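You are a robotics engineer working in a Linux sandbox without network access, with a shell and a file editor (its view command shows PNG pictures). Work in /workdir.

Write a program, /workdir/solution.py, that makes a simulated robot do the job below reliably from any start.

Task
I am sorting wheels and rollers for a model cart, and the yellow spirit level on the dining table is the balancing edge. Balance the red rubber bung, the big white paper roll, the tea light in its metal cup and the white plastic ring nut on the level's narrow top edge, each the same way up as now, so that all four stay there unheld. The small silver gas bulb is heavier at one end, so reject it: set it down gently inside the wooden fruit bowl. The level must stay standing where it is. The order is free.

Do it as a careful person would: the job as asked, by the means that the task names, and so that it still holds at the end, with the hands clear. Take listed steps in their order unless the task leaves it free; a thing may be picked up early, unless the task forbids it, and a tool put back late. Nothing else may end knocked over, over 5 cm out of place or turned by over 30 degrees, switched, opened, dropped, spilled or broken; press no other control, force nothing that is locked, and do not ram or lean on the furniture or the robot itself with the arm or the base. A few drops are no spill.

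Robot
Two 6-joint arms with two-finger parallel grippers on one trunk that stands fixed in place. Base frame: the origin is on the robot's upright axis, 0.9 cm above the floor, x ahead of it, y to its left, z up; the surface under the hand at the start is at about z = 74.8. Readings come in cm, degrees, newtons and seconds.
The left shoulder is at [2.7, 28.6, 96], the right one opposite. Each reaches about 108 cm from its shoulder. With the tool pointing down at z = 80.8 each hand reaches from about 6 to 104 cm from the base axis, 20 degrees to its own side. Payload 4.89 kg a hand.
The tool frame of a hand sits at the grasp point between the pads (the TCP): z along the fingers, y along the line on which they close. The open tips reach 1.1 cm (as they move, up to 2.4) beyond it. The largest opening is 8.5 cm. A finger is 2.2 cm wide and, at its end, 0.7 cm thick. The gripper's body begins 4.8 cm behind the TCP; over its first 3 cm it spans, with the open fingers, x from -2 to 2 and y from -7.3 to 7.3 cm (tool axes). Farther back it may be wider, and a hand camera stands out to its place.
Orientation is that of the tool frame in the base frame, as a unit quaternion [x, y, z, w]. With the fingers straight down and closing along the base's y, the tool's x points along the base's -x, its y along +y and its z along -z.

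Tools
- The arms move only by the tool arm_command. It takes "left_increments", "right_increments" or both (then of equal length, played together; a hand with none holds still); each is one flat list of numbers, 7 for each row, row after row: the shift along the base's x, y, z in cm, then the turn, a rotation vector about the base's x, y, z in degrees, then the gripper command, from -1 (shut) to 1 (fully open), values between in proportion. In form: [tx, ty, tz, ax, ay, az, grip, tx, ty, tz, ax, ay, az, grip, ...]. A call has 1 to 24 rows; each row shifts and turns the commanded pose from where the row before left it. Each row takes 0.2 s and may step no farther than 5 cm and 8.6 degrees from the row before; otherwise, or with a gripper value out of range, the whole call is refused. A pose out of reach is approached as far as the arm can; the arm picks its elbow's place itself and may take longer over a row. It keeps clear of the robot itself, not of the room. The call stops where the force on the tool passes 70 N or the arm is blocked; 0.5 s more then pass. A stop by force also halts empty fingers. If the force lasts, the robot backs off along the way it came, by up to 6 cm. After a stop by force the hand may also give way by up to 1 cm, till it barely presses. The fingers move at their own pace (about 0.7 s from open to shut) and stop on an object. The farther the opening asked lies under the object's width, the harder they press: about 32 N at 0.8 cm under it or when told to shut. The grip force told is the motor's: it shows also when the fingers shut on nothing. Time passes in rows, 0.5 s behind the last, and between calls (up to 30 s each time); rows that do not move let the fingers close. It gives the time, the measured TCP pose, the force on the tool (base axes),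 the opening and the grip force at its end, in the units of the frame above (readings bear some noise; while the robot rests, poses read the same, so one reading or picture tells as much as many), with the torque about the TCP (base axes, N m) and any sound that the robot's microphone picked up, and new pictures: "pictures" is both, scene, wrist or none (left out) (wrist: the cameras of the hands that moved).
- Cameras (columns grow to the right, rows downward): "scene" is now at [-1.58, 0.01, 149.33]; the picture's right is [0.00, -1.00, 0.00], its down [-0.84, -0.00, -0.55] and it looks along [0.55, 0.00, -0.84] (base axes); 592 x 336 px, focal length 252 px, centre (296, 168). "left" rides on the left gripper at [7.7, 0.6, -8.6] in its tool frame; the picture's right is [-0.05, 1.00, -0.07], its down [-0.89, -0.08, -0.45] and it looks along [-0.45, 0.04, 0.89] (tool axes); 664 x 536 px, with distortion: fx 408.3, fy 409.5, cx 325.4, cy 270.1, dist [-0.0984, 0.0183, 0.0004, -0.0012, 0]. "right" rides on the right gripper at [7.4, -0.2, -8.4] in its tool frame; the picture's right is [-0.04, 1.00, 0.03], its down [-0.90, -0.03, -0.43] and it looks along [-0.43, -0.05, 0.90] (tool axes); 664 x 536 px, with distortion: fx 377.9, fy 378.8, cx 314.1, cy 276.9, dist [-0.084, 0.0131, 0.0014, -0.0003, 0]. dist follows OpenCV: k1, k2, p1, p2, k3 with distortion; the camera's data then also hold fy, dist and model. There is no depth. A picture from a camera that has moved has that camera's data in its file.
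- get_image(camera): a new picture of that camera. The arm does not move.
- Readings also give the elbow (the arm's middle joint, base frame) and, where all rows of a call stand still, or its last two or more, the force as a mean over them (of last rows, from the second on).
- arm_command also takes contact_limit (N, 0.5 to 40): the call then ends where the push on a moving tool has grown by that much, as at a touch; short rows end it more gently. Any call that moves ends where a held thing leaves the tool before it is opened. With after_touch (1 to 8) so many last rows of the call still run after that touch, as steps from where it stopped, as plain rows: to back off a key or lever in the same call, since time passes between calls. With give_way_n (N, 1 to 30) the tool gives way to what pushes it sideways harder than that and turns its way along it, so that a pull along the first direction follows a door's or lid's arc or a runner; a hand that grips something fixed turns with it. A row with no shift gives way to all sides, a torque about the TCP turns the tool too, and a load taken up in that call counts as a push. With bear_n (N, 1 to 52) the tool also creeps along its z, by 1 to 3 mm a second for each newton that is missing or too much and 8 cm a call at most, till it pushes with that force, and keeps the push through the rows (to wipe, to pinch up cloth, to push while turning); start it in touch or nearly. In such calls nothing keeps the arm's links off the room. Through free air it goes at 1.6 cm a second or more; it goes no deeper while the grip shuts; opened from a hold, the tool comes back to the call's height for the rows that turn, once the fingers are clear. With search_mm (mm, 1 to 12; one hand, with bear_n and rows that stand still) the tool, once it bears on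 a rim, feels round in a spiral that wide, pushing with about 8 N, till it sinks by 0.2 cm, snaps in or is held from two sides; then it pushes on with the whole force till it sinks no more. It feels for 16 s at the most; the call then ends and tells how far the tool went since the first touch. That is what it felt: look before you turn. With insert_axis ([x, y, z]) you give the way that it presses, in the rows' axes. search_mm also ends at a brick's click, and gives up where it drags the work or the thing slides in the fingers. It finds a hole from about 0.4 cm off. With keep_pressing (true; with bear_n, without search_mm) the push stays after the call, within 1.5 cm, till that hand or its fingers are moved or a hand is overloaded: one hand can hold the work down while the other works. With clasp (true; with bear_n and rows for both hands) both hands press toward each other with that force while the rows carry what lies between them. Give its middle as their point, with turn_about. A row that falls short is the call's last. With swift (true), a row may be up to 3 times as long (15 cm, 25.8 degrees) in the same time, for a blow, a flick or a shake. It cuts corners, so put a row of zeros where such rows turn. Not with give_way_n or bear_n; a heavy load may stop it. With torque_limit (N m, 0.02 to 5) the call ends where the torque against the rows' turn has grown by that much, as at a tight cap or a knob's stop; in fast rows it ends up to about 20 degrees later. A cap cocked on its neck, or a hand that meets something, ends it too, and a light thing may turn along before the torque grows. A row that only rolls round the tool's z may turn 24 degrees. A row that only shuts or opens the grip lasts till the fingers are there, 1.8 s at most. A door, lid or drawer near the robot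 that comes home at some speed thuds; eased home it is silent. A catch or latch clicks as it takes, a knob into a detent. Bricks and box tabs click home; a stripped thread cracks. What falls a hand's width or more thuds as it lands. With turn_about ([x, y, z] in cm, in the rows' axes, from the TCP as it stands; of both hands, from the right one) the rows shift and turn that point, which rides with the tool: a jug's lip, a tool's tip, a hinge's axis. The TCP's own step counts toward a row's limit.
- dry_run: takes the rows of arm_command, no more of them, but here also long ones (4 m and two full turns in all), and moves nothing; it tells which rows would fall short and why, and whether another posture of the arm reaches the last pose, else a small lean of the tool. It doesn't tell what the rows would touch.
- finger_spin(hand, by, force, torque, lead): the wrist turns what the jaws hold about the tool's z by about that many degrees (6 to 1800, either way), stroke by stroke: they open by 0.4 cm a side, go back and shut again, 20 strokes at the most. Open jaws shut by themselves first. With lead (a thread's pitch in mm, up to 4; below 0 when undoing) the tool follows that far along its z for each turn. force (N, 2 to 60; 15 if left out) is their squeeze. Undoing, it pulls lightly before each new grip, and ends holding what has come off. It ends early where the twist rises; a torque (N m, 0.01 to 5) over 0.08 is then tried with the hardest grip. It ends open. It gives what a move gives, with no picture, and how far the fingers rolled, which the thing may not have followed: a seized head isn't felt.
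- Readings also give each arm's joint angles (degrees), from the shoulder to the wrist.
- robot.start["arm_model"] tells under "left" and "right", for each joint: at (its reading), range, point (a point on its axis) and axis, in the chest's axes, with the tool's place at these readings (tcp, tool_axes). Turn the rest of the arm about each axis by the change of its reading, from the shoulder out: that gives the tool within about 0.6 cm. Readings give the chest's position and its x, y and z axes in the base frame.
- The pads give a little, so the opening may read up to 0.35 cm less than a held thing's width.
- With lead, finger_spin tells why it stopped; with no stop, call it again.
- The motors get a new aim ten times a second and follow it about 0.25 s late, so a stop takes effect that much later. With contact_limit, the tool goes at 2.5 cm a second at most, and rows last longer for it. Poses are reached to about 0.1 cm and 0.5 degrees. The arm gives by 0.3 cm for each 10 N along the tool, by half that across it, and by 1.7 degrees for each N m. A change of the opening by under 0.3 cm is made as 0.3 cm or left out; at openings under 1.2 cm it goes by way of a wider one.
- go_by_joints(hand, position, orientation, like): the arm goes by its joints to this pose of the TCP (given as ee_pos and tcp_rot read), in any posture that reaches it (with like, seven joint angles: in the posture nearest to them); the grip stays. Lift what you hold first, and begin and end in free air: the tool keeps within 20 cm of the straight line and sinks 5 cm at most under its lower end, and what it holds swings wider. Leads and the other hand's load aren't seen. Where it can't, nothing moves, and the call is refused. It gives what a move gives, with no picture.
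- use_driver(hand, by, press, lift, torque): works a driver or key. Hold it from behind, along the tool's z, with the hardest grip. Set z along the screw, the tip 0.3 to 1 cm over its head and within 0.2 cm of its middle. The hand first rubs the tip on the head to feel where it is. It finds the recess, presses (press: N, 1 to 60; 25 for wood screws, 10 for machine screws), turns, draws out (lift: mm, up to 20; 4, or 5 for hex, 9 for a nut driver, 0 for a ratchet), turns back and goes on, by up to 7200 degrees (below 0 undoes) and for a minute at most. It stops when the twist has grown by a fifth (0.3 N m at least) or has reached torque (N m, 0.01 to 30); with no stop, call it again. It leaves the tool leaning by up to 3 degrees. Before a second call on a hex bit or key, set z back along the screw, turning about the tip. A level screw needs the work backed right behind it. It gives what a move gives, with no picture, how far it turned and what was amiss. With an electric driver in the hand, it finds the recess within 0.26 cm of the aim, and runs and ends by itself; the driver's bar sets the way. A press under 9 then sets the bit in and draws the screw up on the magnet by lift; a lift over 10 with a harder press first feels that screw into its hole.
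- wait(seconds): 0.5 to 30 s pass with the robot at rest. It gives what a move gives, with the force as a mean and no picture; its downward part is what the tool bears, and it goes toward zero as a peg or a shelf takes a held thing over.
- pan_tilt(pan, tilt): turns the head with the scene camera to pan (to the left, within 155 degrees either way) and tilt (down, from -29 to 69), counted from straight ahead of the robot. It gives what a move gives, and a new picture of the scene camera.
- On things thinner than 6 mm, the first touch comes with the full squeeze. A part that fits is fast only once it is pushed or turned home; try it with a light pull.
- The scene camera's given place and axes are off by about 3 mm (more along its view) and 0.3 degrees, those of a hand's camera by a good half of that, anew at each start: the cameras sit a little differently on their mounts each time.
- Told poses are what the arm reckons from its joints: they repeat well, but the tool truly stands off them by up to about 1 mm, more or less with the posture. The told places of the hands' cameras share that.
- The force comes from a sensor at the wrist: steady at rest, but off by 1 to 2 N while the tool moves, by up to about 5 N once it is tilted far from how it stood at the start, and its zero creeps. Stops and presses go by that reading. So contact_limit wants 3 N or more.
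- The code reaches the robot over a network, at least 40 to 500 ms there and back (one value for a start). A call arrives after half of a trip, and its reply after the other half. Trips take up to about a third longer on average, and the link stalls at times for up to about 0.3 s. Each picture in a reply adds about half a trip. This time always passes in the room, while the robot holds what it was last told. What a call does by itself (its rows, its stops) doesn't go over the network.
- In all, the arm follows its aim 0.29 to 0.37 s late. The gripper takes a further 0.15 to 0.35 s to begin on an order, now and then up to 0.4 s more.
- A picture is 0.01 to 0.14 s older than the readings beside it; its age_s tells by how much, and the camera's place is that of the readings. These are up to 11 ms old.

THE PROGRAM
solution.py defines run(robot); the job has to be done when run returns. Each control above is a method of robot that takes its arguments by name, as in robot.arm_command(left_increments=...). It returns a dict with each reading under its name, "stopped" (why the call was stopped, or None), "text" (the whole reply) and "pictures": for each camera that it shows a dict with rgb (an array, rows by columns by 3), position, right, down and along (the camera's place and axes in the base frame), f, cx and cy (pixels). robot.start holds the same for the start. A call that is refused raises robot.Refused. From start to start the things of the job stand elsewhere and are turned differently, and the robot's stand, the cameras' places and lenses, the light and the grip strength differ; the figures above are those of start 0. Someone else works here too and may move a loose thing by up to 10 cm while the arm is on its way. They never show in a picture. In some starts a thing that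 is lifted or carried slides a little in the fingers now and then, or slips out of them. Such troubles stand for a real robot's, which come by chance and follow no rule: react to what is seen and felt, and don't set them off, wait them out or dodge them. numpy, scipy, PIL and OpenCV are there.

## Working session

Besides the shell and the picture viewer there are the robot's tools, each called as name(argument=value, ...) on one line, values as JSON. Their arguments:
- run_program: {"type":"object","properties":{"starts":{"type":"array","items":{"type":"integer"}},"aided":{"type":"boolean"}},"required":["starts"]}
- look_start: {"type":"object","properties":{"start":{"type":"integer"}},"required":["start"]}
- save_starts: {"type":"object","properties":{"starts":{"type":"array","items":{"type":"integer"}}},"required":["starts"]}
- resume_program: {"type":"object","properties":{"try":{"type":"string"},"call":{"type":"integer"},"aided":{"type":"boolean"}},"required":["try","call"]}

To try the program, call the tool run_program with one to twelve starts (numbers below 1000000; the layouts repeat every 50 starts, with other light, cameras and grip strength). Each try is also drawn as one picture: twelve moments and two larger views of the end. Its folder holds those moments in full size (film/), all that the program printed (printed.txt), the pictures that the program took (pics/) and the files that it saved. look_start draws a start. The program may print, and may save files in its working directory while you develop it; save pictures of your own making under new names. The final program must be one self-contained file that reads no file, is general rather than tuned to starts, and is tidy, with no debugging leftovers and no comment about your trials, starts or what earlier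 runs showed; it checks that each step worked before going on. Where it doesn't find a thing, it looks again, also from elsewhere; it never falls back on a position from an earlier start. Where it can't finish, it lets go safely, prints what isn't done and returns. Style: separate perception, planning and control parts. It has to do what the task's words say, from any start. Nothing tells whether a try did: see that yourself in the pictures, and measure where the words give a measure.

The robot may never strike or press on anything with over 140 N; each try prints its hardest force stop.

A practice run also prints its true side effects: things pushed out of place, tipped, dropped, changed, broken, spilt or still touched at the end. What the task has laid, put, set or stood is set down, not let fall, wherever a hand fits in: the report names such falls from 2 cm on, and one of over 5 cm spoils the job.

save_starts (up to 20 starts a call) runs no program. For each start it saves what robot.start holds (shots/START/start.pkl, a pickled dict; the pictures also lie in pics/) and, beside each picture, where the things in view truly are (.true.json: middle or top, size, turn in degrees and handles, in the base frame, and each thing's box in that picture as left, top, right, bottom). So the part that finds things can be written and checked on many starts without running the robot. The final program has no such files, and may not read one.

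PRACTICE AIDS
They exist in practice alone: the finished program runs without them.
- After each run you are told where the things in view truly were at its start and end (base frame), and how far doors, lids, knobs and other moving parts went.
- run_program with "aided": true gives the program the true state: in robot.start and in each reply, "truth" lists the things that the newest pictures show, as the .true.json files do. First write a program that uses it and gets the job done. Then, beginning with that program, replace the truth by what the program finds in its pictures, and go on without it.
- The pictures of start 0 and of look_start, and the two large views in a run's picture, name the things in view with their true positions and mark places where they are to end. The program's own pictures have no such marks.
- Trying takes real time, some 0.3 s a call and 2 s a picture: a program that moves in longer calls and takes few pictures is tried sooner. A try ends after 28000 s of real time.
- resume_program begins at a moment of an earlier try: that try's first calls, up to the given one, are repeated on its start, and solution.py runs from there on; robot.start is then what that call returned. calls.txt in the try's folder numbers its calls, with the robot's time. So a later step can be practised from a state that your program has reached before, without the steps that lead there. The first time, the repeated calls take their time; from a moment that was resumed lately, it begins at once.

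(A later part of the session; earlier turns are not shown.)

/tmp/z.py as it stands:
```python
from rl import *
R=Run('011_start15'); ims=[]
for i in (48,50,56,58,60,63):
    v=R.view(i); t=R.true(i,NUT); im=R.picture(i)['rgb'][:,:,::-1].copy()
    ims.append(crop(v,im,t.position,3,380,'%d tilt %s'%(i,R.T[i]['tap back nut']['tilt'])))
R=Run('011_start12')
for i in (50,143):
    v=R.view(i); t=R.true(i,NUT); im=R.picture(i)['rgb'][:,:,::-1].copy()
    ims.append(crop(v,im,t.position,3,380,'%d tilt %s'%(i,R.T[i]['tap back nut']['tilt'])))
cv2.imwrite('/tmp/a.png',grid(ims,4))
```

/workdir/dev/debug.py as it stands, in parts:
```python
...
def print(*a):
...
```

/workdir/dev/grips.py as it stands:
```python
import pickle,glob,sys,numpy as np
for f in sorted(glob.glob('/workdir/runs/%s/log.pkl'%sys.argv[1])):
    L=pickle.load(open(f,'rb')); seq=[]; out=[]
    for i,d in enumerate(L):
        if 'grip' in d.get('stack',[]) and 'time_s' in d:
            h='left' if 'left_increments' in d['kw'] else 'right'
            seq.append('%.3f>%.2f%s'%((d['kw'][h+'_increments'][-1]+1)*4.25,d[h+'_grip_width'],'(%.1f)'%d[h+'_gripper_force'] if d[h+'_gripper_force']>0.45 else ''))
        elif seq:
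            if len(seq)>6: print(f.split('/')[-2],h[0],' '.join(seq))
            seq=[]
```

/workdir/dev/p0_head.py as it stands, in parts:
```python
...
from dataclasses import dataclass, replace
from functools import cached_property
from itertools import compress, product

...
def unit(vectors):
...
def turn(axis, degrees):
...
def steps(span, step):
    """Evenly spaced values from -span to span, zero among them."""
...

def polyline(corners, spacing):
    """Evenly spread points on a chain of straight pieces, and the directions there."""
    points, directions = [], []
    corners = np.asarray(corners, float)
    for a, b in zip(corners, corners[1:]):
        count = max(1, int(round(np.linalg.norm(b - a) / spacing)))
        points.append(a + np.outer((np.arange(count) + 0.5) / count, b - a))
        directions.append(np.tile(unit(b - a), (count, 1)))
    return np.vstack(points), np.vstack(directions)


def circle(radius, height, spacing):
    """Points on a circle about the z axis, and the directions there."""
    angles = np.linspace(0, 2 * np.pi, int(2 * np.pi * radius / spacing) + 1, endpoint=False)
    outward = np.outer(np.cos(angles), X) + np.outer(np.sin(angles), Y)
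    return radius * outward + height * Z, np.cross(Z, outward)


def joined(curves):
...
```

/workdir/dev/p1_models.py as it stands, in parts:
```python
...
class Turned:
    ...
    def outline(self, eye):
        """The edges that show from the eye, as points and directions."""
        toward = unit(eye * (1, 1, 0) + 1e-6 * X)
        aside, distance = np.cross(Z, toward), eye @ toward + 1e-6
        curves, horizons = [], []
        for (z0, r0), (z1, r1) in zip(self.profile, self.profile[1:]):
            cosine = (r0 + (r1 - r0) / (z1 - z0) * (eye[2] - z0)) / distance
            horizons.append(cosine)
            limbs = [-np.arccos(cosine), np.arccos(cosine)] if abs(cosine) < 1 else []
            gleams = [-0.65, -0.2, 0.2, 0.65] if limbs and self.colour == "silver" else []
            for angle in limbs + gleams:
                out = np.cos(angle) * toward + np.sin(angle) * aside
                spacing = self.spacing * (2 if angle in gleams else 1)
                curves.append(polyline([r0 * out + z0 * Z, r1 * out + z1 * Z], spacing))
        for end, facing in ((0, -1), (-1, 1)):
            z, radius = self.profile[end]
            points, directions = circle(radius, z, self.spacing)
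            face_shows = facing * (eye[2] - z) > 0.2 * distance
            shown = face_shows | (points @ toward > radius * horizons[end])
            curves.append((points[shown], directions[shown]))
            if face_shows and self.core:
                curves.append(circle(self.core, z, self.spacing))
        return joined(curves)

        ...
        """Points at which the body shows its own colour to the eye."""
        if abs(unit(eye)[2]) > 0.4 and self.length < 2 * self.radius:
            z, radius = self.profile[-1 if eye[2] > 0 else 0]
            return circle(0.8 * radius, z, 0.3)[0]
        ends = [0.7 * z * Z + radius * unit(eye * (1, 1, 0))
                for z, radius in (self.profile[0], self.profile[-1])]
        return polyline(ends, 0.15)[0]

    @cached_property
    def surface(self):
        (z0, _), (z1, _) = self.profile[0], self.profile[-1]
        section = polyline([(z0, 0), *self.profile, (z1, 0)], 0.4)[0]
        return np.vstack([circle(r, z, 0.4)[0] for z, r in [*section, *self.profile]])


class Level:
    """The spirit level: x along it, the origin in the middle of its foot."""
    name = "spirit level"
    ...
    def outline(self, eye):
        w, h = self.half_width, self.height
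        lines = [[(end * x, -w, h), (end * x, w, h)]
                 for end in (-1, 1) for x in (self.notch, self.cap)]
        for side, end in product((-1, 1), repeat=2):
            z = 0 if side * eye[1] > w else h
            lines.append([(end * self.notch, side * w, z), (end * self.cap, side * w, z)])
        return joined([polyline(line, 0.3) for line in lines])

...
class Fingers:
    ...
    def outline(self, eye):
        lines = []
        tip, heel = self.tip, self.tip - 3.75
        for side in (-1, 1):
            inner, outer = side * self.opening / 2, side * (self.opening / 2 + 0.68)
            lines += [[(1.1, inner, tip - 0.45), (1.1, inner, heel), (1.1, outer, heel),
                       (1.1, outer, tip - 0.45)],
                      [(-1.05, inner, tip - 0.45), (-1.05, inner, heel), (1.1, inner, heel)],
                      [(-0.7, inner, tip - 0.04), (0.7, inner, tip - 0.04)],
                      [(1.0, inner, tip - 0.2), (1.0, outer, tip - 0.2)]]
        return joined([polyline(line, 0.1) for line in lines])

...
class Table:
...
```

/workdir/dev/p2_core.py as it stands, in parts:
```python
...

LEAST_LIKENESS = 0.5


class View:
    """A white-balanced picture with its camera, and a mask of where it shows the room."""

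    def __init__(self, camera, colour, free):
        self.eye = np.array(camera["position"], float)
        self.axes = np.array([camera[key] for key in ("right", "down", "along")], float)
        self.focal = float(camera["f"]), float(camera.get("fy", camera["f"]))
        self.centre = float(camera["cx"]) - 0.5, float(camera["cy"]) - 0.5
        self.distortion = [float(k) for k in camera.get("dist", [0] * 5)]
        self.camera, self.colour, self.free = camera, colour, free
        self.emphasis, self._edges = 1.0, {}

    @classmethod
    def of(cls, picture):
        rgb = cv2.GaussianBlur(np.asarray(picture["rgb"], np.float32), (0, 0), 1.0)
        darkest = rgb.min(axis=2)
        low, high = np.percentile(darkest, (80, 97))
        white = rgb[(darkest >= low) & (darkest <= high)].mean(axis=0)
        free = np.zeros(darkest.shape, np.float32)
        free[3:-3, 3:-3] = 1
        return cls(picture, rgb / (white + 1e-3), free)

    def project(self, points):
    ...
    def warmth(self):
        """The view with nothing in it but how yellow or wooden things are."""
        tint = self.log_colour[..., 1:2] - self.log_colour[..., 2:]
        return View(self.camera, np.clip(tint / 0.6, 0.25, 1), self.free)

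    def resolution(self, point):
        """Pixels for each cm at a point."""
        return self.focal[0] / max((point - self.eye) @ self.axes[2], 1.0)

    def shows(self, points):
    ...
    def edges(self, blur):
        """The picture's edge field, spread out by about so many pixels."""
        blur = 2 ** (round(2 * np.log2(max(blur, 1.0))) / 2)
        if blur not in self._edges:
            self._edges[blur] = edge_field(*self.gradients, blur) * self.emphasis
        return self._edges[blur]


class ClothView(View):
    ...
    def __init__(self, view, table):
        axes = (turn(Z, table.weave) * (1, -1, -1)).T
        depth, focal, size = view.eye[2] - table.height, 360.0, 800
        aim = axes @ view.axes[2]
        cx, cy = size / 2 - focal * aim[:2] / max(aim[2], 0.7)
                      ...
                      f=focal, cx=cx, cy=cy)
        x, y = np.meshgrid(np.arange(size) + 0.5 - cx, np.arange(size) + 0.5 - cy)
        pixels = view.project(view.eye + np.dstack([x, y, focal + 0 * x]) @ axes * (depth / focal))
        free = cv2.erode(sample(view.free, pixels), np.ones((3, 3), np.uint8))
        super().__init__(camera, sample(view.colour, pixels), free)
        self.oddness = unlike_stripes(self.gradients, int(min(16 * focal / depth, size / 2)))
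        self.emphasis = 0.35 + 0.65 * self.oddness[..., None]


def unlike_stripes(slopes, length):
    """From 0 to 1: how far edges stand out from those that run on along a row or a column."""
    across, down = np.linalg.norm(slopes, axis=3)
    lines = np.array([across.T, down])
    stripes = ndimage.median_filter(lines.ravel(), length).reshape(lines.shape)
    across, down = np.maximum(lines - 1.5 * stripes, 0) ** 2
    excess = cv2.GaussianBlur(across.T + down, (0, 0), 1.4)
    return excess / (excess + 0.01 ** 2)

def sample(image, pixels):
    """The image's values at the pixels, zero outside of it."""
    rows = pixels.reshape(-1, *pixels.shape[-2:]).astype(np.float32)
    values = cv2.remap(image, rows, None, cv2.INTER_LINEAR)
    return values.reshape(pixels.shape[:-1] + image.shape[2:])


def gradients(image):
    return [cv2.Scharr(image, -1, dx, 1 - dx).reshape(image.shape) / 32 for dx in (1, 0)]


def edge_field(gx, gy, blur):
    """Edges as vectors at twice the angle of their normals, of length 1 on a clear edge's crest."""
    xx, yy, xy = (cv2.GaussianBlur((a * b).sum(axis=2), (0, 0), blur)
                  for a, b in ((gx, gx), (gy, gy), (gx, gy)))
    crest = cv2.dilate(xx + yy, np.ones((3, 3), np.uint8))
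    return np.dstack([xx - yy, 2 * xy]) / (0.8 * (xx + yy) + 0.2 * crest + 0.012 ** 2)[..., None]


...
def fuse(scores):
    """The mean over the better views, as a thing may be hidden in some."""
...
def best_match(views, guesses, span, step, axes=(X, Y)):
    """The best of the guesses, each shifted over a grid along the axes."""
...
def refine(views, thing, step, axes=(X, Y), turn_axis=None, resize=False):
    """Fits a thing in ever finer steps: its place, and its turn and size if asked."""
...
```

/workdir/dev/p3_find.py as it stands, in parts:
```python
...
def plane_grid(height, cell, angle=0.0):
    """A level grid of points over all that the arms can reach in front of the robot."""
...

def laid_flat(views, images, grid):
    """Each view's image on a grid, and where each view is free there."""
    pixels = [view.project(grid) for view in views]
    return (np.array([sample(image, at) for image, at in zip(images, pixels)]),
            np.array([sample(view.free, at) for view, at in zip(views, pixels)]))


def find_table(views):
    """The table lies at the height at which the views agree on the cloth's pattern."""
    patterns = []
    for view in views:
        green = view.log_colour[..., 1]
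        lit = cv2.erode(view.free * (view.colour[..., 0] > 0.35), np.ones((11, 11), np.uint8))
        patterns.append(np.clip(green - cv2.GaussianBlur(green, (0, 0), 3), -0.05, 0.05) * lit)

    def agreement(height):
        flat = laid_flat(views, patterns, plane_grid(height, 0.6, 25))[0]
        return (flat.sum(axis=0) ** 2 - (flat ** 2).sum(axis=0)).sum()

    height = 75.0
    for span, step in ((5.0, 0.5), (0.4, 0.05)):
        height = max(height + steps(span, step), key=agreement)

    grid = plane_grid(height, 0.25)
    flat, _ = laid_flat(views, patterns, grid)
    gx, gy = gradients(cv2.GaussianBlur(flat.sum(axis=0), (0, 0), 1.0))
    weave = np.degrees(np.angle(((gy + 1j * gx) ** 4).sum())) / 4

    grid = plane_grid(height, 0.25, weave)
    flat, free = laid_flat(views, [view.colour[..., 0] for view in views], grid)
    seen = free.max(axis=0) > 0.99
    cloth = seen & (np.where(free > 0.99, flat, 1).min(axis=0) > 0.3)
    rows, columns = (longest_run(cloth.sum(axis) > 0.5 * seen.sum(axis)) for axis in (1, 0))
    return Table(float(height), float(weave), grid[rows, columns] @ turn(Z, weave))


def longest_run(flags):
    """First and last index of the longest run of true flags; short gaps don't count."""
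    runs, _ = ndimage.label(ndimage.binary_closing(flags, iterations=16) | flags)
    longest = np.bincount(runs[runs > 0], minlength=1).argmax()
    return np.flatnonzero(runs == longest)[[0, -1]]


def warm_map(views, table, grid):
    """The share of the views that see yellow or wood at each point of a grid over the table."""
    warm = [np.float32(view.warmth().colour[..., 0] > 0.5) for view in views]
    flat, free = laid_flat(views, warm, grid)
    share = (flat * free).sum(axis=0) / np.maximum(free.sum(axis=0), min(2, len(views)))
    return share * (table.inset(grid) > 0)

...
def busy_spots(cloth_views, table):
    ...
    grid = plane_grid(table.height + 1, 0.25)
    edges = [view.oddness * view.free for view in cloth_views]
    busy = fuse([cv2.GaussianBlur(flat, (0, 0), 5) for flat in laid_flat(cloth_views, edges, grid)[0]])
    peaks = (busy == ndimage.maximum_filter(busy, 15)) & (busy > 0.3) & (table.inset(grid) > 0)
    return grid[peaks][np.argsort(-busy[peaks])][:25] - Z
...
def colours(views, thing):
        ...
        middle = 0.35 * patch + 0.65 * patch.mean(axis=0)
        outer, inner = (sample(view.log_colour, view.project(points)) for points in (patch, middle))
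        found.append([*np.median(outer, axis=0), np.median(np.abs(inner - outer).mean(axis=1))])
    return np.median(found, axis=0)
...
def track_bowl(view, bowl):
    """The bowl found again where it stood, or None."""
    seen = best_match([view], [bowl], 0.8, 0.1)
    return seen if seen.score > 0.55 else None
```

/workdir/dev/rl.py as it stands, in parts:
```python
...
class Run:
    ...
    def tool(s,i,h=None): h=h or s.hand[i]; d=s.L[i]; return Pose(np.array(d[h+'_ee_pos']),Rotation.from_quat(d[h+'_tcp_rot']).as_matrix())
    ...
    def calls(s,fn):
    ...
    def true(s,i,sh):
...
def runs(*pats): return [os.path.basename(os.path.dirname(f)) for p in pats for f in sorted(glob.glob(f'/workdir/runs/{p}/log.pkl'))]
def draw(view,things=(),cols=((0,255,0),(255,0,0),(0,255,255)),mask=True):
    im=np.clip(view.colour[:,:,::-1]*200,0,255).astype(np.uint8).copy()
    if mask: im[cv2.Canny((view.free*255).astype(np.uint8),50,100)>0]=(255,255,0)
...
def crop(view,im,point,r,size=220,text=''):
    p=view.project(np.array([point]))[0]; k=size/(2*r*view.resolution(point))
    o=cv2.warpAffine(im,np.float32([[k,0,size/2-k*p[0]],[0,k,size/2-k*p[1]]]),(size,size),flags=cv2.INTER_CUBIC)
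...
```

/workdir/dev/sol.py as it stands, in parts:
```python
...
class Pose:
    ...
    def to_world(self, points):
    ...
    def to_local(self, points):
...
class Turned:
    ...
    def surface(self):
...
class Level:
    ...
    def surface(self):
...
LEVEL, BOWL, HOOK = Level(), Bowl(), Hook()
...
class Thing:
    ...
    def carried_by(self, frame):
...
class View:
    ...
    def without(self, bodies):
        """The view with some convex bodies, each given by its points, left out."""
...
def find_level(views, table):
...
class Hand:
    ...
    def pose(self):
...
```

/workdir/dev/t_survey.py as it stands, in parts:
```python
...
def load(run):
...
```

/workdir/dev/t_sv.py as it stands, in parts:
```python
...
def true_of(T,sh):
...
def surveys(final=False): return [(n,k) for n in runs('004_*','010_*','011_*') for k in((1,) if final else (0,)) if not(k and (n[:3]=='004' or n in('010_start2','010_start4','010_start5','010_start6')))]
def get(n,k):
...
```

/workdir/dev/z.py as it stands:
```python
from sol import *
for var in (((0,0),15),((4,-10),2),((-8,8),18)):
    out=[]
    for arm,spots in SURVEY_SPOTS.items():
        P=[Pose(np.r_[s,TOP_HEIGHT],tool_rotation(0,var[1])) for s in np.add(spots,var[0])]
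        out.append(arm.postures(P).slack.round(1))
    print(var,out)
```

```bash
cd /workdir/dev; cat t_fs.py t_sv.py; sed -n 1,30p ../runs/013_start25/out.txt | cut -c1-160
```

```text
from t_sv import *
def go(a):
    V,H,T,R=get(*a); tb=find_table(V); lv=find_level(V,tb); bw=find_bowl(V,tb); t0=time.time()
    F=find_small_things(V+H,Scene(tb,{LEVEL:lv,BOWL:bw}),{BULB:[0],NUT:[1],TEA_LIGHT:[1],ROLL:[1],BUNG:[1,-1]})
    return [(F[s].score,np.linalg.norm(F[s].position-true_of(T,s).position),F[s].stance) if s in F else (0,99,9) for s in SMALL_THINGS],time.time()-t0
if __name__=='__main__':
    from multiprocessing import Pool
    for k in(0,1):
        S=surveys(k); O=Pool(2).map(go,S); A=np.array([o[0] for o in O]); print('final' if k else 'first',len(S),'t %.1f'%np.mean([o[1] for o in O]))
        for j,s in enumerate(SMALL_THINGS):
            ok=A[:,j,1]<1.3; print(' ',s.name,np.percentile(A[ok,j,0],[0,10,50]).round(2),'err %.2f'%A[ok,j,1].max(),'inverted',(A[:,j,2]==-1).sum(),[(S[i][0],*A[i,j,:2].round(2).tolist()) for i in np.flatnonzero(~ok)])
"""big things in all surveys"""
from rl import *
from t_survey import load
cv2.setNumThreads(1)
def true_of(T,sh):
    t=T[NAMES[sh]]; c=np.array(t['centre'],float)
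    if sh in(LEVEL,BOWL,HOOK): c[2]=t['foot_top_z'][0]
    return Thing(sh,Pose(c,turn(Z,t['yaw']-90)@turn(Y,90) if sh is BULB else turn(Z,t['yaw'])))
def surveys(final=False): return [(n,k) for n in runs('004_*','010_*','011_*') for k in((1,) if final else (0,)) if not(k and (n[:3]=='004' or n in('010_start2','010_start4','010_start5','010_start6')))]
def get(n,k):
    if n[:3]=='004': return load(n),[],truth(int(n[9:])),None
    R=Run(n); I=list(R.files)[-10:] if k else list(R.files)[:10]
    return [R.view(i) for i in I[:8]],[R.view(i) for i in I[8:]],R.T[I[-1]],R
def go(a):
    V,H,T,R=get(*a); tb=find_table(V); lv=find_level(V,tb); bw=find_bowl(V,tb); o=[tb.height-true_of(T,LEVEL).position[2]]
    if lv is None or bw is None: print("NONE",a,o,lv,bw); return [np.nan]*16
    t=true_of(T,LEVEL); o+=[*t.pose.to_local(lv.position)[:2],(heading(lv.pose.rotation[:,0])-T['spirit level']['yaw']+90)%180-90,lv.scale,lv.score]
    o+=[flat_distance(bw.position,true_of(T,BOWL).position),bw.scale,bw.score]
    if H:
        hk=find_hook(H,bw); o+=[(heading(hk.pose.rotation[:,0])-T['fruit bowl']['yaw']+180)%360-180,hk.score,max(np.mean([edge_support(v,g,np.zeros((1,3)),.1) for v in H]) for g in turned_copies(hk,range(20,340,2)))]
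        I=list(R.files)[:4]; E=[camera_error(R.picture(i),R.fingers(i)) for i in I]; o+=list(np.median(E,0)-R.error(R.hand[I[0]]))+[np.ptp(E,axis=0).max()]
    else: o+=[np.nan]*7
    return o
if __name__=='__main__':
    from multiprocessing import Pool
    A=np.array(Pool(2).map(go,surveys()+surveys(1)))
    for l,c in zip('dz along across ang scale score bowl_e scale score hook_a score second cx cy cz ptp'.split(),A.T): print(l,np.nanpercentile(c,[0,10,50,90,100]).round(2))
  [22] find_table: 75.05 vs [75.4, 80.6] (0.6s)
  [22] find_level: spirit level e[ 0.11 -0.22 -0.35] a0.3 sc0.86 tilt 0/0 (0.5s)
  [22] find_bowl: fruit bowl e[ 0.11  0.05 -0.35]  sc0.88 tilt 0/0 (0.3s)
  [26] find_hook: banana hook e[ 0.11  0.05 -0.35] a0 sc0.71 tilt 0/0 (0.2s)
  [26] find_small_things: 
      paper roll e[ 0.14 -0.04 -0.3 ]  sc0.86 tilt 0/0
      tea light e[ 0.03 -0.29 -0.3 ]  sc0.84 tilt 0/0
      ring nut e[ 0.04 -0.34 -0.35]  sc0.78 tilt 0/0
      rubber bung e[ 0.16 -0.22 -0.35]  sc0.74 tilt 0/0
      gas bulb e[-0.13  0.09 -0.37] a1 sc0.64 tilt 90/0 (28.5s)
  [26] plan_transfer: gas bulb right cost 5.1 lean 10 at [-1.1 -1.9  1.2] (8.0s)
  [28] plan_path: free n18 z  (0.0s)
  [30] track: gas bulb e[ 0.06 -0.06 -0.37] a1 sc0.74 tilt 90/0 (1.0s)
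  [32] track: gas bulb e[ 0.02 -0.1  -0.37] a-0 sc0.75 tilt 90/0 (1.4s)
  grip asked 1.50 1.73 22.3
  [39] track_load: moved [ 0.03 -0.   -0.2 ] gas bulb e[ 0.06 -0.12 -0.17] a-0 sc0.69 tilt 90/4 w1.73 (0.1s)
  [39] plan_path: load n18 z 6 8 11 12 13 14 15 16 16 (0.8s)
  [41] track_load: moved [-0.02  0.    0.1 ] gas bulb e[ 0.07 -0.12 -0.18] a0 sc0.72 tilt 90/4 w1.73 (0.1s)
  [41] track_bowl: None (0.1s)
Looking again: gas bulb: the fruit bowl is not where it was
  [42] track_load: moved [0. 0. 0.] gas bulb e[ 0.07 -0.12 -0.18] a0 sc0.71 tilt 90/4 w1.73 (0.1s)
  [42] plan_path: load n17 z 16 16 15 14 13 11 10 7 5 (0.4s)
  [44] track_load: moved [-0.02  0.    0.1 ] gas bulb e[-0.02 -0.11 -0.28] a0 sc0.68 tilt 90/4 w1.73 (0.0s)
  touch [-0.02  0.09  0.02] [1.1, -0.2, 0.8] 22.2
  [48] track: gas bulb e[ 0.09 -0.04 -0.27] a1 sc0.72 tilt 90/18 (0.2s)
  [50] plan_path: free n18 z  (0.0s)
  [69] find_table: 75.05 vs [75.4, 80.6] (0.5s)
  [69] find_level: spirit level e[ 0.08 -0.26 -0.35] a0.2 sc0.86 tilt 0/0 (0.5s)
  [69] find_bowl: fruit bowl e[ 0.11  0.05 -0.35]  sc0.88 tilt 0/0 (0.3s)
  [73] find_hook: banana hook e[ 0.11  0.05 -0.35] a0 sc0.70 tilt 0/0 (0.1s)
```

View /tmp/a.png

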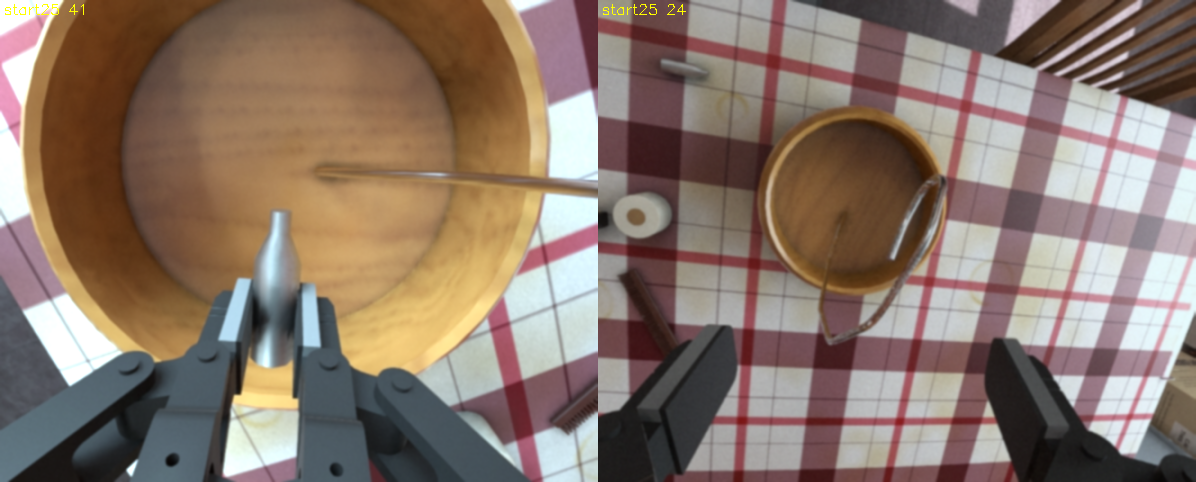

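```bash
cd /workdir/dev; mkdir -p old/v2 && cp p[0-9]_*.py old/v2/; python3 - <<'E'
def sub(f,*pairs):
    s=open(f).read()
    for a,b in pairs:
        assert s.count(a)==1,(f,a,s.count(a))
        s=s.replace(a,b)
    open(f,'w').write(s)
open('ed.py','w').write('''def sub(f,*pairs):
    s=open(f).read()
    for a,b in pairs:
        assert s.count(a)==1,(f,a,s.count(a))
        s=s.replace(a,b)
    open(f,'w').write(s)
def between(f,a,b,new):
    s=open(f).read(); assert s.count(a)==1,(f,a,s.count(a)); i=s.index(a); j=s.index(b,i+1) if b else len(s)
    open(f,'w').write(s[:i]+new+s[j:])
''')
from ed import between
between('p0_head.py','def polyline','def circle','''def lines(ends, spacing):
    """Evenly spread points on straight pieces given by their ends, and the directions there."""
    starts, stops = np.reshape(ends, (-1, 2, np.shape(ends)[-1])).transpose(1, 0, 2)
    spans = stops - starts
    counts = np.maximum(np.round(np.linalg.norm(spans, axis=1) / spacing), 1).astype(int)
    piece = np.repeat(np.arange(len(counts)), counts)
    shares = (np.arange(len(piece)) + 0.5 - (np.cumsum(counts) - counts)[piece]) / counts[piece]
    return starts[piece] + shares[:, None] * spans[piece], unit(spans)[piece]


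def polyline(corners, spacing):
    return lines(list(pairwise(corners)), spacing)


@cache
''')
sub('p0_head.py',('import cached_property','import cache, cached_property'),('compress, product','compress, pairwise, product'))
between('p1_models.py','        curves, horizons = [], []','        for end, facing','''        limbs, gleams, horizons = [], [], []
        for (z0, r0), (z1, r1) in pairwise(self.profile):
            cosine = (r0 + (r1 - r0) / (z1 - z0) * (eye[2] - z0)) / distance
            horizons.append(cosine)
            if abs(cosine) < 1:
                angles = (-np.arccos(cosine), np.arccos(cosine), -0.65, -0.2, 0.2, 0.65)
                outward = np.outer(np.cos(angles), toward) + np.outer(np.sin(angles), aside)
                flanks = list(zip(r0 * outward + z0 * Z, r1 * outward + z1 * Z))
                limbs += flanks[:2]
                gleams += flanks[2:] if self.colour == "silver" else []
        curves = [lines(ends, spacing)
                  for ends, spacing in ((limbs, self.spacing), (gleams, 2 * self.spacing)) if ends]
''')
sub('p1_models.py',('''        lines = [[(end * x, -w, h), (end * x, w, h)]
                 for end''','''        ends = [[(end * x, -w, h), (end * x, w, h)]
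                for end'''),('lines.append([(end * self.notch','ends.append([(end * self.notch'),('return joined([polyline(line, 0.3) for line in lines])','return lines(ends, 0.3)'),
('''        lines = []
        tip''','''        chains = []
        tip'''),('''            lines += [[(1.1, inner, tip - 0.45), (1.1, inner, heel), (1.1, outer, heel),
                       (1.1, outer, tip - 0.45)],
                      [(-1.05, inner, tip - 0.45), (-1.05, inner, heel), (1.1, inner, heel)],
                      [(-0.7, inner, tip - 0.04), (0.7, inner, tip - 0.04)],
                      [(1.0, inner, tip - 0.2), (1.0, outer, tip - 0.2)]]
        return joined([polyline(line, 0.1) for line in lines])''','''            chains += [[(1.1, inner, tip - 0.45), (1.1, inner, heel), (1.1, outer, heel),
                        (1.1, outer, tip - 0.45)],
                       [(-1.05, inner, tip - 0.45), (-1.05, inner, heel), (1.1, inner, heel)],
                       [(-0.7, inner, tip - 0.04), (0.7, inner, tip - 0.04)],
                       [(1.0, inner, tip - 0.2), (1.0, outer, tip - 0.2)]]
        return lines([ends for chain in chains for ends in pairwise(chain)], 0.1)'''))
sub('p2_core.py',('LEAST_LIKENESS = 0.5\n','LEAST_LIKENESS = 0.5\nCOUNTS = np.float32(4096)       # for one unit, in images that are kept in 16 bits to save memory\n'),
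('''    """A white-balanced picture with its camera, and a mask of where it shows the room."""

    def __init__(self, camera, colour, free):''','''    """A camera, the logarithm of its white-balanced picture, and where that shows the room."""

    def __init__(self, camera, colour, free):'''),
('''        self.camera, self.colour, self.free = camera, colour, free
        self.emphasis, self._edges = 1.0, {}
''','''        self.camera, self.free = {**camera, "rgb": None}, free
        self._colour, self._edges = packed(colour), {}
'''),
('np.zeros(darkest.shape, np.float32)','np.zeros(darkest.shape, np.uint8)'),
('''        return cls(picture, rgb / (white + 1e-3), free)
''','''        return cls(picture, np.log(rgb / (white + 1) + 0.07), free)

    @property
    def colour(self):
        return self._colour / COUNTS

    def colour_at(self, points):
        return sample(self._colour, self.project(points))
'''),
('''        tint = self.log_colour[..., 1:2] - self.log_colour[..., 2:]
        return View(self.camera, np.clip(tint / 0.6, 0.25, 1), self.free)

    def resolution(self, point):
        """Pixels for each cm at a point."""
        return self.focal[0] / max((point - self.eye) @ self.axes[2], 1.0)
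''','''        tint = -np.diff(self.colour[..., 1:])
        return View(self.camera, np.log(np.clip(tint / 0.6, 0.25, 1) + 0.07), self.free)
'''),
('''    @cached_property
    def log_colour(self):
        return np.log(self.colour + 0.07)

    @cached_property
    def gradients(self):
        return gradients(self.log_colour)

''','''    def emphasis(self):
        return 1.0

'''),
('edge_field(*self.gradients, blur) * self.emphasis','packed(edge_field(self.colour, blur) * self.emphasis())'),
('''        x, y = np.meshgrid(np.arange(size) + 0.5 - cx, np.arange(size) + 0.5 - cy)
        pixels = view.project(view.eye + np.dstack([x, y, focal + 0 * x]) @ axes * (depth / focal))
        free = cv2.erode(sample(view.free, pixels), np.ones((3, 3), np.uint8))
        super().__init__(camera, sample(view.colour, pixels), free)
        self.oddness = unlike_stripes(self.gradients, int(min(16 * focal / depth, size / 2)))
        self.emphasis = 0.35 + 0.65 * self.oddness[..., None]


def unlike_stripes(slopes, length):
    """From 0 to 1: how far edges stand out from those that run on along a row or a column."""
    across, down = np.linalg.norm(slopes, axis=3)
    lines = np.array([across.T, down])
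    stripes = ndimage.median_filter(lines.ravel(), length).reshape(lines.shape)
    across, down = np.maximum(lines - 1.5 * stripes, 0) ** 2
''','''        x, y = np.meshgrid(np.arange(2, size, 4) - cx, np.arange(2, size, 4) - cy)
        pixels = view.project(view.eye + np.dstack([x, y, focal + 0 * x]) @ axes * (depth / focal))
        pixels = cv2.resize(pixels, (size, size))
        free = cv2.erode(sample(view.free, pixels), np.ones((3, 3), np.uint8))
        super().__init__(camera, sample(view.colour, pixels), free)
        self.oddness = packed(unlike_stripes(self.colour, int(min(16 * focal / depth, size / 2))))

    def emphasis(self):
        return 0.35 + 0.65 / COUNTS * self.oddness[..., None]


def unlike_stripes(image, length):
    """From 0 to 1: how far edges stand out from those that run on along a row or a column."""
    across, down, _ = slope_products(image)
    slopes = np.sqrt([across.T, down])
    stripes = ndimage.median_filter(slopes.ravel(), length).reshape(slopes.shape)
    across, down = np.maximum(slopes - 1.5 * stripes, 0) ** 2
'''),
('def sample(image, pixels):','def packed(image):\n    return np.int16(image * COUNTS)\n\n\ndef sample(image, pixels):'),
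('''    return values.reshape(pixels.shape[:-1] + image.shape[2:])


def gradients(image):
    return [cv2.Scharr(image, -1, dx, 1 - dx).reshape(image.shape) / 32 for dx in (1, 0)]


def edge_field(gx, gy, blur):''','''    values = values.reshape(pixels.shape[:-1] + image.shape[2:])
    return values / COUNTS if image.dtype == np.int16 else values


def slope_products(image):
    """The products xx, yy and xy of an image's slopes, summed over its channels."""
    products = np.zeros((3, *image.shape[:2]), np.float32)
    for channel in cv2.split(image):
        x, y = (cv2.Scharr(channel, -1, dx, 1 - dx, scale=1 / 32) for dx in (1, 0))
        products += x * x, y * y, x * y
    return products


def edge_field(image, blur):'''),
('''    xx, yy, xy = (cv2.GaussianBlur((a * b).sum(axis=2), (0, 0), blur)
                  for a, b in ((gx, gx), (gy, gy), (gx, gy)))
''','''    xx, yy, xy = (cv2.GaussianBlur(part, (0, 0), blur) for part in slope_products(image))
'''))
between('p3_find.py','def laid_flat','def longest_run','''def laid_flat(views, images, grid):
    """Each view's image on a grid, and where the view is free there."""
    for view, image in zip(views, images):
        pixels = view.project(grid)
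        yield sample(image, pixels), sample(view.free, pixels)


def cloth_pattern(view):
    """The fine pattern in the bright parts of a view."""
    red, green, _ = cv2.split(view.colour)
    lit = cv2.erode(view.free * (red > -0.87), np.ones((11, 11), np.uint8))
    return packed(np.clip(green - cv2.GaussianBlur(green, (0, 0), 3), -0.05, 0.05) * lit)


def find_table(views):
    """The table lies at the height at which the views agree on the cloth's pattern."""
    patterns = [cloth_pattern(view) for view in views]

    def agreement(height):
        flat = np.array([flat for flat, _ in laid_flat(views, patterns, plane_grid(height, 0.6, 25))])
        return (flat.sum(axis=0) ** 2 - (flat ** 2).sum(axis=0)).sum()

    height = 75.0
    for span, step in ((5.0, 0.5), (0.4, 0.05)):
        height = max(height + steps(span, step), key=agreement)

    pattern = sum(flat for flat, _ in laid_flat(views, patterns, plane_grid(height, 0.25)))
    yy, xx, xy = slope_products(cv2.GaussianBlur(pattern, (0, 0), 1.0))
    weave = np.degrees(np.angle(((xx - yy + 2j * xy) ** 2).sum())) / 4

    grid = plane_grid(height, 0.25, weave)
    seen = dark = False
    for red, free in laid_flat(views, (view.colour[..., 0] for view in views), grid):
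        seen, dark = seen | (free > 0), dark | (red * free < -1)
    cloth = seen & ~dark
    rows, columns = (longest_run(cloth.sum(axis) > 0.5 * seen.sum(axis)) for axis in (1, 0))
    return Table(float(height), float(weave), grid[rows, columns] @ turn(Z, weave))


''')
sub('p3_find.py',('''    warm = [np.float32(view.warmth().colour[..., 0] > 0.5) for view in views]
    flat, free = laid_flat(views, warm, grid)
''','''    warm = (np.float32(view.warmth().colour[..., 0] > -0.56) for view in views)
    flat, free = map(np.array, zip(*laid_flat(views, warm, grid)))
'''),
('''    edges = [view.oddness * view.free for view in cloth_views]
    busy = fuse([cv2.GaussianBlur(flat, (0, 0), 5) for flat in laid_flat(cloth_views, edges, grid)[0]])
''','''    flats = laid_flat(cloth_views, (view.oddness for view in cloth_views), grid)
    busy = fuse([cv2.GaussianBlur(oddness * free, (0, 0), 5) for oddness, free in flats])
'''),
('''        outer, inner = (sample(view.log_colour, view.project(points)) for points in (patch, middle))
''','''        outer, inner = view.colour_at(patch), view.colour_at(middle)
'''),
('''    seen = best_match([view], [bowl], 0.8, 0.1)
''','''    seen = refine([view], best_match([view], [bowl], 0.8, 0.2, (X, Y, Z)), 0.1, (X, Y, Z))
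'''))
sub('rl.py',('np.clip(view.colour[:,:,::-1]*200','np.clip((np.exp(view.colour[:,:,::-1])-.07)*200'),('view.resolution(point)','view.focal[0]/max((point-view.eye)@view.axes[2],1)'))
E
sh build.sh; python3 z.py | cut -c1-140
```

```text
start 83
views 135
table 161
level 161
bowl 163
small 264
Mon Jan  4 15:12:53 2027    /tmp/p

         4018386 function calls in 9.833 seconds

   Ordered by: cumulative time
   List reduced from 248 to 16 due to restriction <16>

   ncalls  tottime  percall  cumtime  percall filename:lineno(function)
        1    0.000    0.000    9.840    9.840 {built-in method builtins.exec}
        1    0.001    0.001    9.840    9.840 <string>:1(<module>)
        1    0.002    0.002    9.839    9.839 /workdir/dev/sol.py:740(find_small_things)
      178    0.004    0.000    8.868    0.050 /workdir/dev/sol.py:730(fit_thing)
     2396    0.016    0.000    8.553    0.004 /workdir/dev/sol.py:527(support)
     9020    1.469    0.000    8.450    0.001 /workdir/dev/sol.py:507(edge_support)
      958    0.029    0.000    8.225    0.009 /workdir/dev/sol.py:531(best_match)
      214    0.005    0.000    2.695    0.013 /workdir/dev/sol.py:543(refine)
    30470    2.252    0.000    2.570    0.000 /workdir/dev/sol.py:401(project)
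     9030    0.072    0.000    2.366    0.000 /workdir/dev/sol.py:326(outline)
     9020    0.541    0.000    2.231    0.000 /workdir/dev/sol.py:132(outline)
    21440    0.129    0.000    1.397    0.000 /workdir/dev/sol.py:483(sample)
    21440    1.188    0.000    1.188    0.000 {remap}
    14852    0.348    0.000    0.895    0.000 /workdir/dev/sol.py:52(lines)
       10    0.009    0.001    0.753    0.075 /workdir/dev/sol.py:451(__init__)
```

```bash
cd /workdir/dev; sed -i "s/runs('004_\*','010_\*','011_\*')/runs('004_*','01*')/" t_sv.py; time python3 t_sv.py; time python3 t_fs.py
```

```text
dz [-0.4  -0.2  -0.05  0.11  0.3 ]
along [-0.29 -0.13 -0.01  0.08  1.88]
across [-0.45 -0.21  0.03  0.15  0.23]
ang [-0.63 -0.44 -0.07  0.4   0.63]
scale [0.99 0.99 1.   1.   1.01]
score [0.59 0.62 0.85 0.9  0.9 ]
bowl_e [0.04 0.06 0.14 0.22 0.32]
scale [0.99 1.   1.   1.   1.01]
score [0.86 0.88 0.9  0.92 0.92]
hook_a [-1. -1.  0.  1.  1.]
score [0.66 0.69 0.72 0.76 0.77]
second [0.38 0.41 0.44 0.48 0.53]
cx [-0.04 -0.03  0.    0.    0.01]
cy [-0.01 -0.    0.    0.    0.01]
cz [-0.02 -0.02  0.    0.    0.01]
ptp [0.03 0.04 0.05 0.08 0.1 ]
first 43 t 7.6
  gas bulb [0.56 0.61 0.65] err 1.00 inverted 0 []
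  ring nut [0.62 0.76 0.84] err 0.53 inverted 0 []
  tea light [0.72 0.74 0.79] err 0.43 inverted 0 []
  rubber bung [0.57 0.66 0.73] err 0.52 inverted 1 []
  paper roll [0.75 0.8  0.83] err 0.41 inverted 0 []
final 27 t 7.6
  gas bulb [0.64 0.7  0.74] err 0.41 inverted 0 []
  ring nut [0.77 0.78 0.83] err 0.57 inverted 0 [('011_start12', 0.0, 99.0)]
  tea light [0.75 0.76 0.81] err 0.55 inverted 0 []
  rubber bung [0.68 0.69 0.73] err 0.47 inverted 0 []
  paper roll [0.76 0.81 0.84] err 0.48 inverted 0 [('011_start12', 0.0, 99.0)]
real	1m16.322s
user	2m17.985s
sys	0m6.554s

real	5m54.733s
user	10m20.501s
sys	0m10.354s
```

```bash
cd /workdir/dev; cat > t_rep.py <<'E'
"""replay trackers"""
from rl import *
cv2.setNumThreads(1)
def go(n):
    R=Run(n); o=[]
    for fn,f in(('track_bowl',track_bowl),('track_level',track_level)):
        for i,a,r in R.calls(fn):
            v=R.view(i); ld=[x for j,_,x in R.calls('track_load') if j==i][0]
            if ld: v=v.without([ld.carried_by(R.tool(i)).surface()])
            s=f(v,a[1]); t=R.true(i,a[1].shape)
            if s is None: print('NONE',n,i,fn); continue
            if fn=='track_level':
                p=s.pose.to_local(R.tool(i).position)*(1,0,0); e=t.pose.to_local(s.pose.to_world(p))*(0,1,1)
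            else: e=s.position-t.position
            o.append((fn,s.score,np.hypot(*e[:2]),e[2]))
    return o
if __name__=='__main__':
    from multiprocessing import Pool
    O=sum(Pool(2).map(go,runs(*sys.argv[1:])),[])
    for fn in('track_bowl','track_level'): print(fn,np.percentile([o[1:] for o in O if o[0]==fn],[0,10,50,90,100],axis=0).T.round(2).tolist())
E
python3 t_rep.py '012*' '013*'; python3 grips.py '013*' | awk '{print $1,$2,$(NF-8),$(NF-7),$(NF-6),$(NF-5),$(NF-4),$(NF-3),$(NF-2),$(NF-1),$NF}'; grep -h touch ../runs/013*/out.txt | tr -d '[],' | awk '{printf "%s ",$4}'
```

```text
track_bowl [[0.86, 0.89, 0.92, 0.95, 0.96], [0.05, 0.05, 0.08, 0.15, 0.17], [-0.18, -0.14, -0.06, 0.05, 0.1]]
track_level [[0.58, 0.73, 0.85, 0.95, 0.97], [0.0, 0.01, 0.05, 0.12, 0.22], [-0.35, -0.2, 0.0, 0.1, 0.1]]
013_start23 l 3.835>3.84 4.170>4.23 3.790>3.84 4.125>4.11 3.745>3.72 4.080>4.11 3.700>3.72 4.035>4.05 3.655>3.72(3.1)
013_start24 r 4.125>4.07 3.745>3.81 4.080>4.07 3.700>3.74(1.8) 3.700>3.74(1.5) 3.700>3.74(1.8) 3.700>3.74(1.9) 3.700>3.74(1.6) 3.700>3.74(1.7)
013_start25 r 4.170>4.25 3.790>3.84 4.125>4.11 3.745>3.77(1.2) 3.745>3.77(1.7) 3.745>3.77(1.4) 3.745>3.77(2.3) 3.745>3.77(1.9) 3.745>3.77(1.8)
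013_start26 r 4.215>4.20 3.835>3.80 4.170>4.20 3.790>3.80 4.125>4.12 3.745>3.80 4.080>4.12 3.700>3.76(1.8) 3.700>3.76(2.3)
013_start28 l 3.835>3.84 4.170>4.15 3.790>3.84 4.125>4.15 3.745>3.76 4.080>4.04 3.700>3.76 4.035>4.04 3.655>3.72(3.2)
013_start29 r 4.125>4.11 3.745>3.81 4.080>4.11 3.700>3.76(1.9) 3.700>3.76(1.6) 3.700>3.76(1.8) 3.700>3.76(1.4) 3.700>3.76(1.8) 3.700>3.76(2.1)
013_start31 r 4.170>4.25 3.790>3.85 4.125>4.11 3.745>3.76(0.9) 3.745>3.76(0.8) 3.745>3.76 3.745>3.76(1.0) 3.745>3.76 3.745>3.76(0.5)
013_start32 l 4.170>4.10 3.790>3.84 4.125>4.10 3.745>3.76 3.745>3.76(0.8) 3.745>3.76(1.1) 3.745>3.76(1.2) 3.745>3.76(0.5) 3.745>3.76(0.7)
013_start33 l 3.835>3.84 4.170>4.15 3.790>3.84 4.125>4.15 3.745>3.75 4.080>4.03 3.700>3.75 4.035>4.03 3.655>3.72(3.4)
013_start34 l 4.170>4.23 3.790>3.84 4.125>4.11 3.745>3.76(1.0) 3.745>3.76(1.5) 3.745>3.76(1.0) 3.745>3.76(1.8) 3.745>3.76(1.0) 3.745>3.76(1.3)
0.03 -0.11 -0.35 -0. -0.08 -0.23 0.01 0.09 0.12 -0. 0.02 0.12 0.11 -0.03 0.01 0.19 -0.21 0.01 -0.15 0.27 0.01 -0.1 -0. -0.09 -0.01 -0.01 0.22 0.07 -0.35 -0.08 -0.04 -0.04 -0.01 -0.12 0.02 -0.07 0.09 0.02 -0.42 0.09 -0.02 -0.03 -0.08 -0.15 -0.1 0.01 0.1 0.01 -0.42 0.01 -0.02 
```

```bash
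cd /workdir/dev; grep -h -E "find_level" ../runs/01[23]*/out.txt | awk '{$1="";print}' | cut -c27-70 | sort -t'[' -k2 | awk '{printf "%s | ",$0} NR%3==0{print ""}'; grep -h track_level ../runs/01[23]*/out.txt | grep -o "sc0\.[0-9]*" | sort | head -8 | tr '\n' ' '; cat > z.py <<'E'
from t_sv import *
def g(a):
    V,H,T,R=get(*a); tb=find_table(V); lv=find_level(V,tb); t=true_of(T,LEVEL); return a,t.pose.to_local(lv.position).round(2),lv.score
from multiprocessing import Pool
for a,e,s in Pool(2).map(g,surveys()+surveys(1)):
    if abs(e[0])>.4: print(a,e,s)
E
python3 z.py
```

```text
e[ 0.01 -0.09 -0.05] a-0.1 sc0.63 tilt 0/0 ( | e[ 0.01 -0.11 -0.2 ] a-0.3 sc0.86 tilt 0/0 ( | e[ 0.04 -0.03 -0.05] a-0.2 sc0.85 tilt 0/0 ( | 
e[ 0.04 -0.08 0.05] a-0.2 sc0.85 tilt 0/0 (1 | e[ 0.04 0.01 -0.05] a-0.1 sc0.75 tilt 0/0 (0 | e[ 0.05 -0.01 0. ] a-0.2 sc0.79 tilt 0/0 (0. | 
e[ 0.05 -0.11 -0.2 ] a-0.2 sc0.60 tilt 0/0 ( | e[ 0.05 -1.98 0.15] a0.5 sc0.62 tilt 0/0 (0. | e[ 0.08 -0.15 0.05] a-0.4 sc0.64 tilt 0/0 (0 | 
e[ 0.08 -0.26 -0.35] a0.2 sc0.86 tilt 0/0 (0 | e[ 0.09 -0.01 0. ] a-0.2 sc0.88 tilt 0/0 (0. | e[ 0.09 -0.05 0. ] a-0.2 sc0.88 tilt 0/0 (0. | 
e[ 0.09 -0.05 0. ] a-0.3 sc0.88 tilt 0/0 (0. | e[ 0.11 -0.06 -0.05] a-0.2 sc0.63 tilt 0/0 ( | e[ 0.11 -0.22 -0.35] a0.3 sc0.86 tilt 0/0 (0 | 
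e[ 0.12 -0.08 0.05] a0.3 sc0.67 tilt 0/0 (0. | e[ 0.12 0. -0.05] a-0.2 sc0.83 tilt 0/0 (0.5 | e[ 0.12 0.1 -0.15] a-0.4 sc0.88 tilt 0/0 (0. | 
e[ 0.12 0.14 -0.15] a-0.4 sc0.89 tilt 0/0 (0 | e[ 0.16 0.1 -0.15] a-0.4 sc0.66 tilt 0/0 (0. | e[ 0.19 0.15 -0.1 ] a-0.0 sc0.59 tilt 0/0 (0 | 
e[ 0.24 -0.01 -0.2 ] a0.5 sc0.87 tilt 0/0 (1 | e[ 0.27 -0.09 -0.15] a0.4 sc0.64 tilt 0/0 (0 | e[ 0.33 -0.3 -0.4 ] a0.2 sc0.62 tilt 0/0 (0. | 
e[ 0.44 -0.05 0.05] a-0.1 sc0.87 tilt 0/0 (0 | e[ 0.45 -0.08 0.05] a-0.1 sc0.62 tilt 0/0 (0 | e[-0.01 -0.03 0.05] a-0.5 sc0.71 tilt 0/0 (0 | 
e[-0.01 -0.03 0.05] a-0.5 sc0.85 tilt 0/0 (0 | e[-0.16 0.09 0.1 ] a0.4 sc0.84 tilt 0/0 (1.5 | e[0. 0.12 0.05] a-0.6 sc0.86 tilt 0/0 (0.5s) | 
e[0.04 0.12 0.1 ] a-0.4 sc0.78 tilt 0/0 (0.5 | e[0.04 0.16 0.05] a-0.6 sc0.86 tilt 0/0 (0.5 | e[0.06 0.12 0.05] a-0.1 sc0.62 tilt 0/0 (0.6 | 
e[0.08 0.01 0.05] a-0.5 sc0.64 tilt 0/0 (0.5 | e[0.09 0.09 0.05] a0.2 sc0.90 tilt 0/0 (0.5s | e[0.09 0.09 0.05] a0.2 sc0.90 tilt 0/0 (0.6s | 
e[0.09 0.12 0.05] a0.2 sc0.68 tilt 0/0 (1.1s | e[0.11 0.09 0.05] a-0.4 sc0.78 tilt 0/0 (0.5 | e[0.16 0. 0. ] a0.4 sc0.72 tilt 0/0 (0.5s) | 
sc0.71 sc0.71 sc0.72 sc0.73 sc0.74 sc0.74 sc0.74 sc0.75 ('013_start23', 1) [ 1.88 -0.04  0.1 ] 0.6196982264518738
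```

```bash
cd /workdir/dev; cat > slips.py <<'E'
import pickle,glob,sys,numpy as np
N=['rubber bung','new tag roll','tea light','tap back nut','gas bulb']
for f in sorted(sum([glob.glob('/workdir/runs/%s/log.pkl'%p) for p in sys.argv[1:]],[])):
    L=pickle.load(open(f,'rb')); T={}; TT=[]
    for d in L: T={**T,**{t['name']:t for t in d.get('truth') or [] if 'centre' in t}}; TT.append(T)
    if 'spirit level' not in T: continue
    z=T['spirit level']['foot_top_z'][0]
    for i,d in enumerate(L):
        if i<2 or 'time_s' not in d or 'release' in d['stack'] or 'grip' in d['stack']: continue
        h='left' if 'left_increments' in d['kw'] else 'right'; p=np.array(L[i-1][h+'_ee_pos']); q=np.array(d[h+'_ee_pos'])
        for n in N:
            if n not in TT[i-1]: continue
            a=TT[i-1][n]; b=TT[i][n]; c=TT[min(i+6,len(L)-1)][n]
            held=np.linalg.norm(a['centre']-p)<4.5 and (L[i-1][h+'_gripper_force']>2 or n=='tea light' and L[i-1][h+'_grip_width']<3.85) 
            if not held: continue
            if 'left the tool' in (d['stopped'] or '') or np.linalg.norm(b['centre']-q)>5:
                print(f.split('/')[-2],i,n,d['stack'][-3],'from h%.1f'%(a['foot_top_z'][0]-z),'hand to h%.1f'%(q[2]-z),'rows',len(d['kw'][h+'_increments'])//7,(d['stopped'] or '')[8:17],'-> h%.1f'%(c['foot_top_z'][0]-z),'tilt',c['tilt'],'moved %.0f'%np.linalg.norm(np.subtract(c['centre'],a['centre'])[:2]))
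            else:
                s=(b['centre']-q)[2]-(a['centre']-p)[2]
                if s<-.3: print('     slide',f.split('/')[-2],i,n,d['stack'][-3],'%.1f'%s,'tilt',b['tilt'])
E
python3 slips.py '01*'
```

```text
010_start0 115 new tag roll travel from h5.5 hand to h9.8 rows 12 in row 9  -> h0.0 tilt 0 moved 12
011_start12 59 tap back nut travel from h5.5 hand to h9.9 rows 18 in row 17 -> h0.0 tilt 0 moved 29
     slide 011_start12 111 rubber bung travel -0.3 tilt 0
     slide 011_start12 113 rubber bung work -0.3 tilt 0
     slide 011_start12 128 new tag roll take -2.3 tilt 0
011_start12 137 new tag roll set_down from h5.1 hand to h10.2 rows 4  -> h-0.9 tilt 68 moved 1
011_start13 133 new tag roll travel from h5.4 hand to h10.2 rows 19 in row 9  -> h0.0 tilt 0 moved 13
011_start15 59 tap back nut travel from h5.6 hand to h9.3 rows 19 in row 11 -> h0.0 tilt 180 moved 16
011_start27 38 gas bulb take from h-0.2 hand to h8.1 rows 6 in row 6  -> h0.0 tilt 90 moved 1
011_start31 49 tap back nut travel from h5.5 hand to h10.2 rows 11 in row 7  -> h0.0 tilt 0 moved 7
011_start9 97 new tag roll travel from h5.4 hand to h9.5 rows 12 in row 7  -> h0.0 tilt 0 moved 6
011_start9 172 tap back nut take from h0.0 hand to h2.4 rows 1 in row 1  -> h5.2 tilt 0 moved 10
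012_start20 90 tap back nut travel from h2.0 hand to h9.8 rows 11 in row 11 -> h0.0 tilt 0 moved 9
012_start20 183 new tag roll travel from h3.9 hand to h8.3 rows 21 in row 14 -> h0.0 tilt 0 moved 20
013_start26 58 tap back nut go from h0.0 hand to h4.4 rows 3 in row 3  -> h0.0 tilt 0 moved 1
     slide 013_start29 39 gas bulb travel -0.4 tilt 5
013_start31 109 rubber bung travel from h3.0 hand to h8.1 rows 15 in row 7  -> h0.0 tilt 0 moved 8
013_start31 166 new tag roll travel from h4.0 hand to h6.8 rows 24 in row 9  -> h0.0 tilt 0 moved 11
013_start32 110 rubber bung go from h0.0 hand to h5.6 rows 4 in row 4  -> h0.0 tilt 0 moved 0
```

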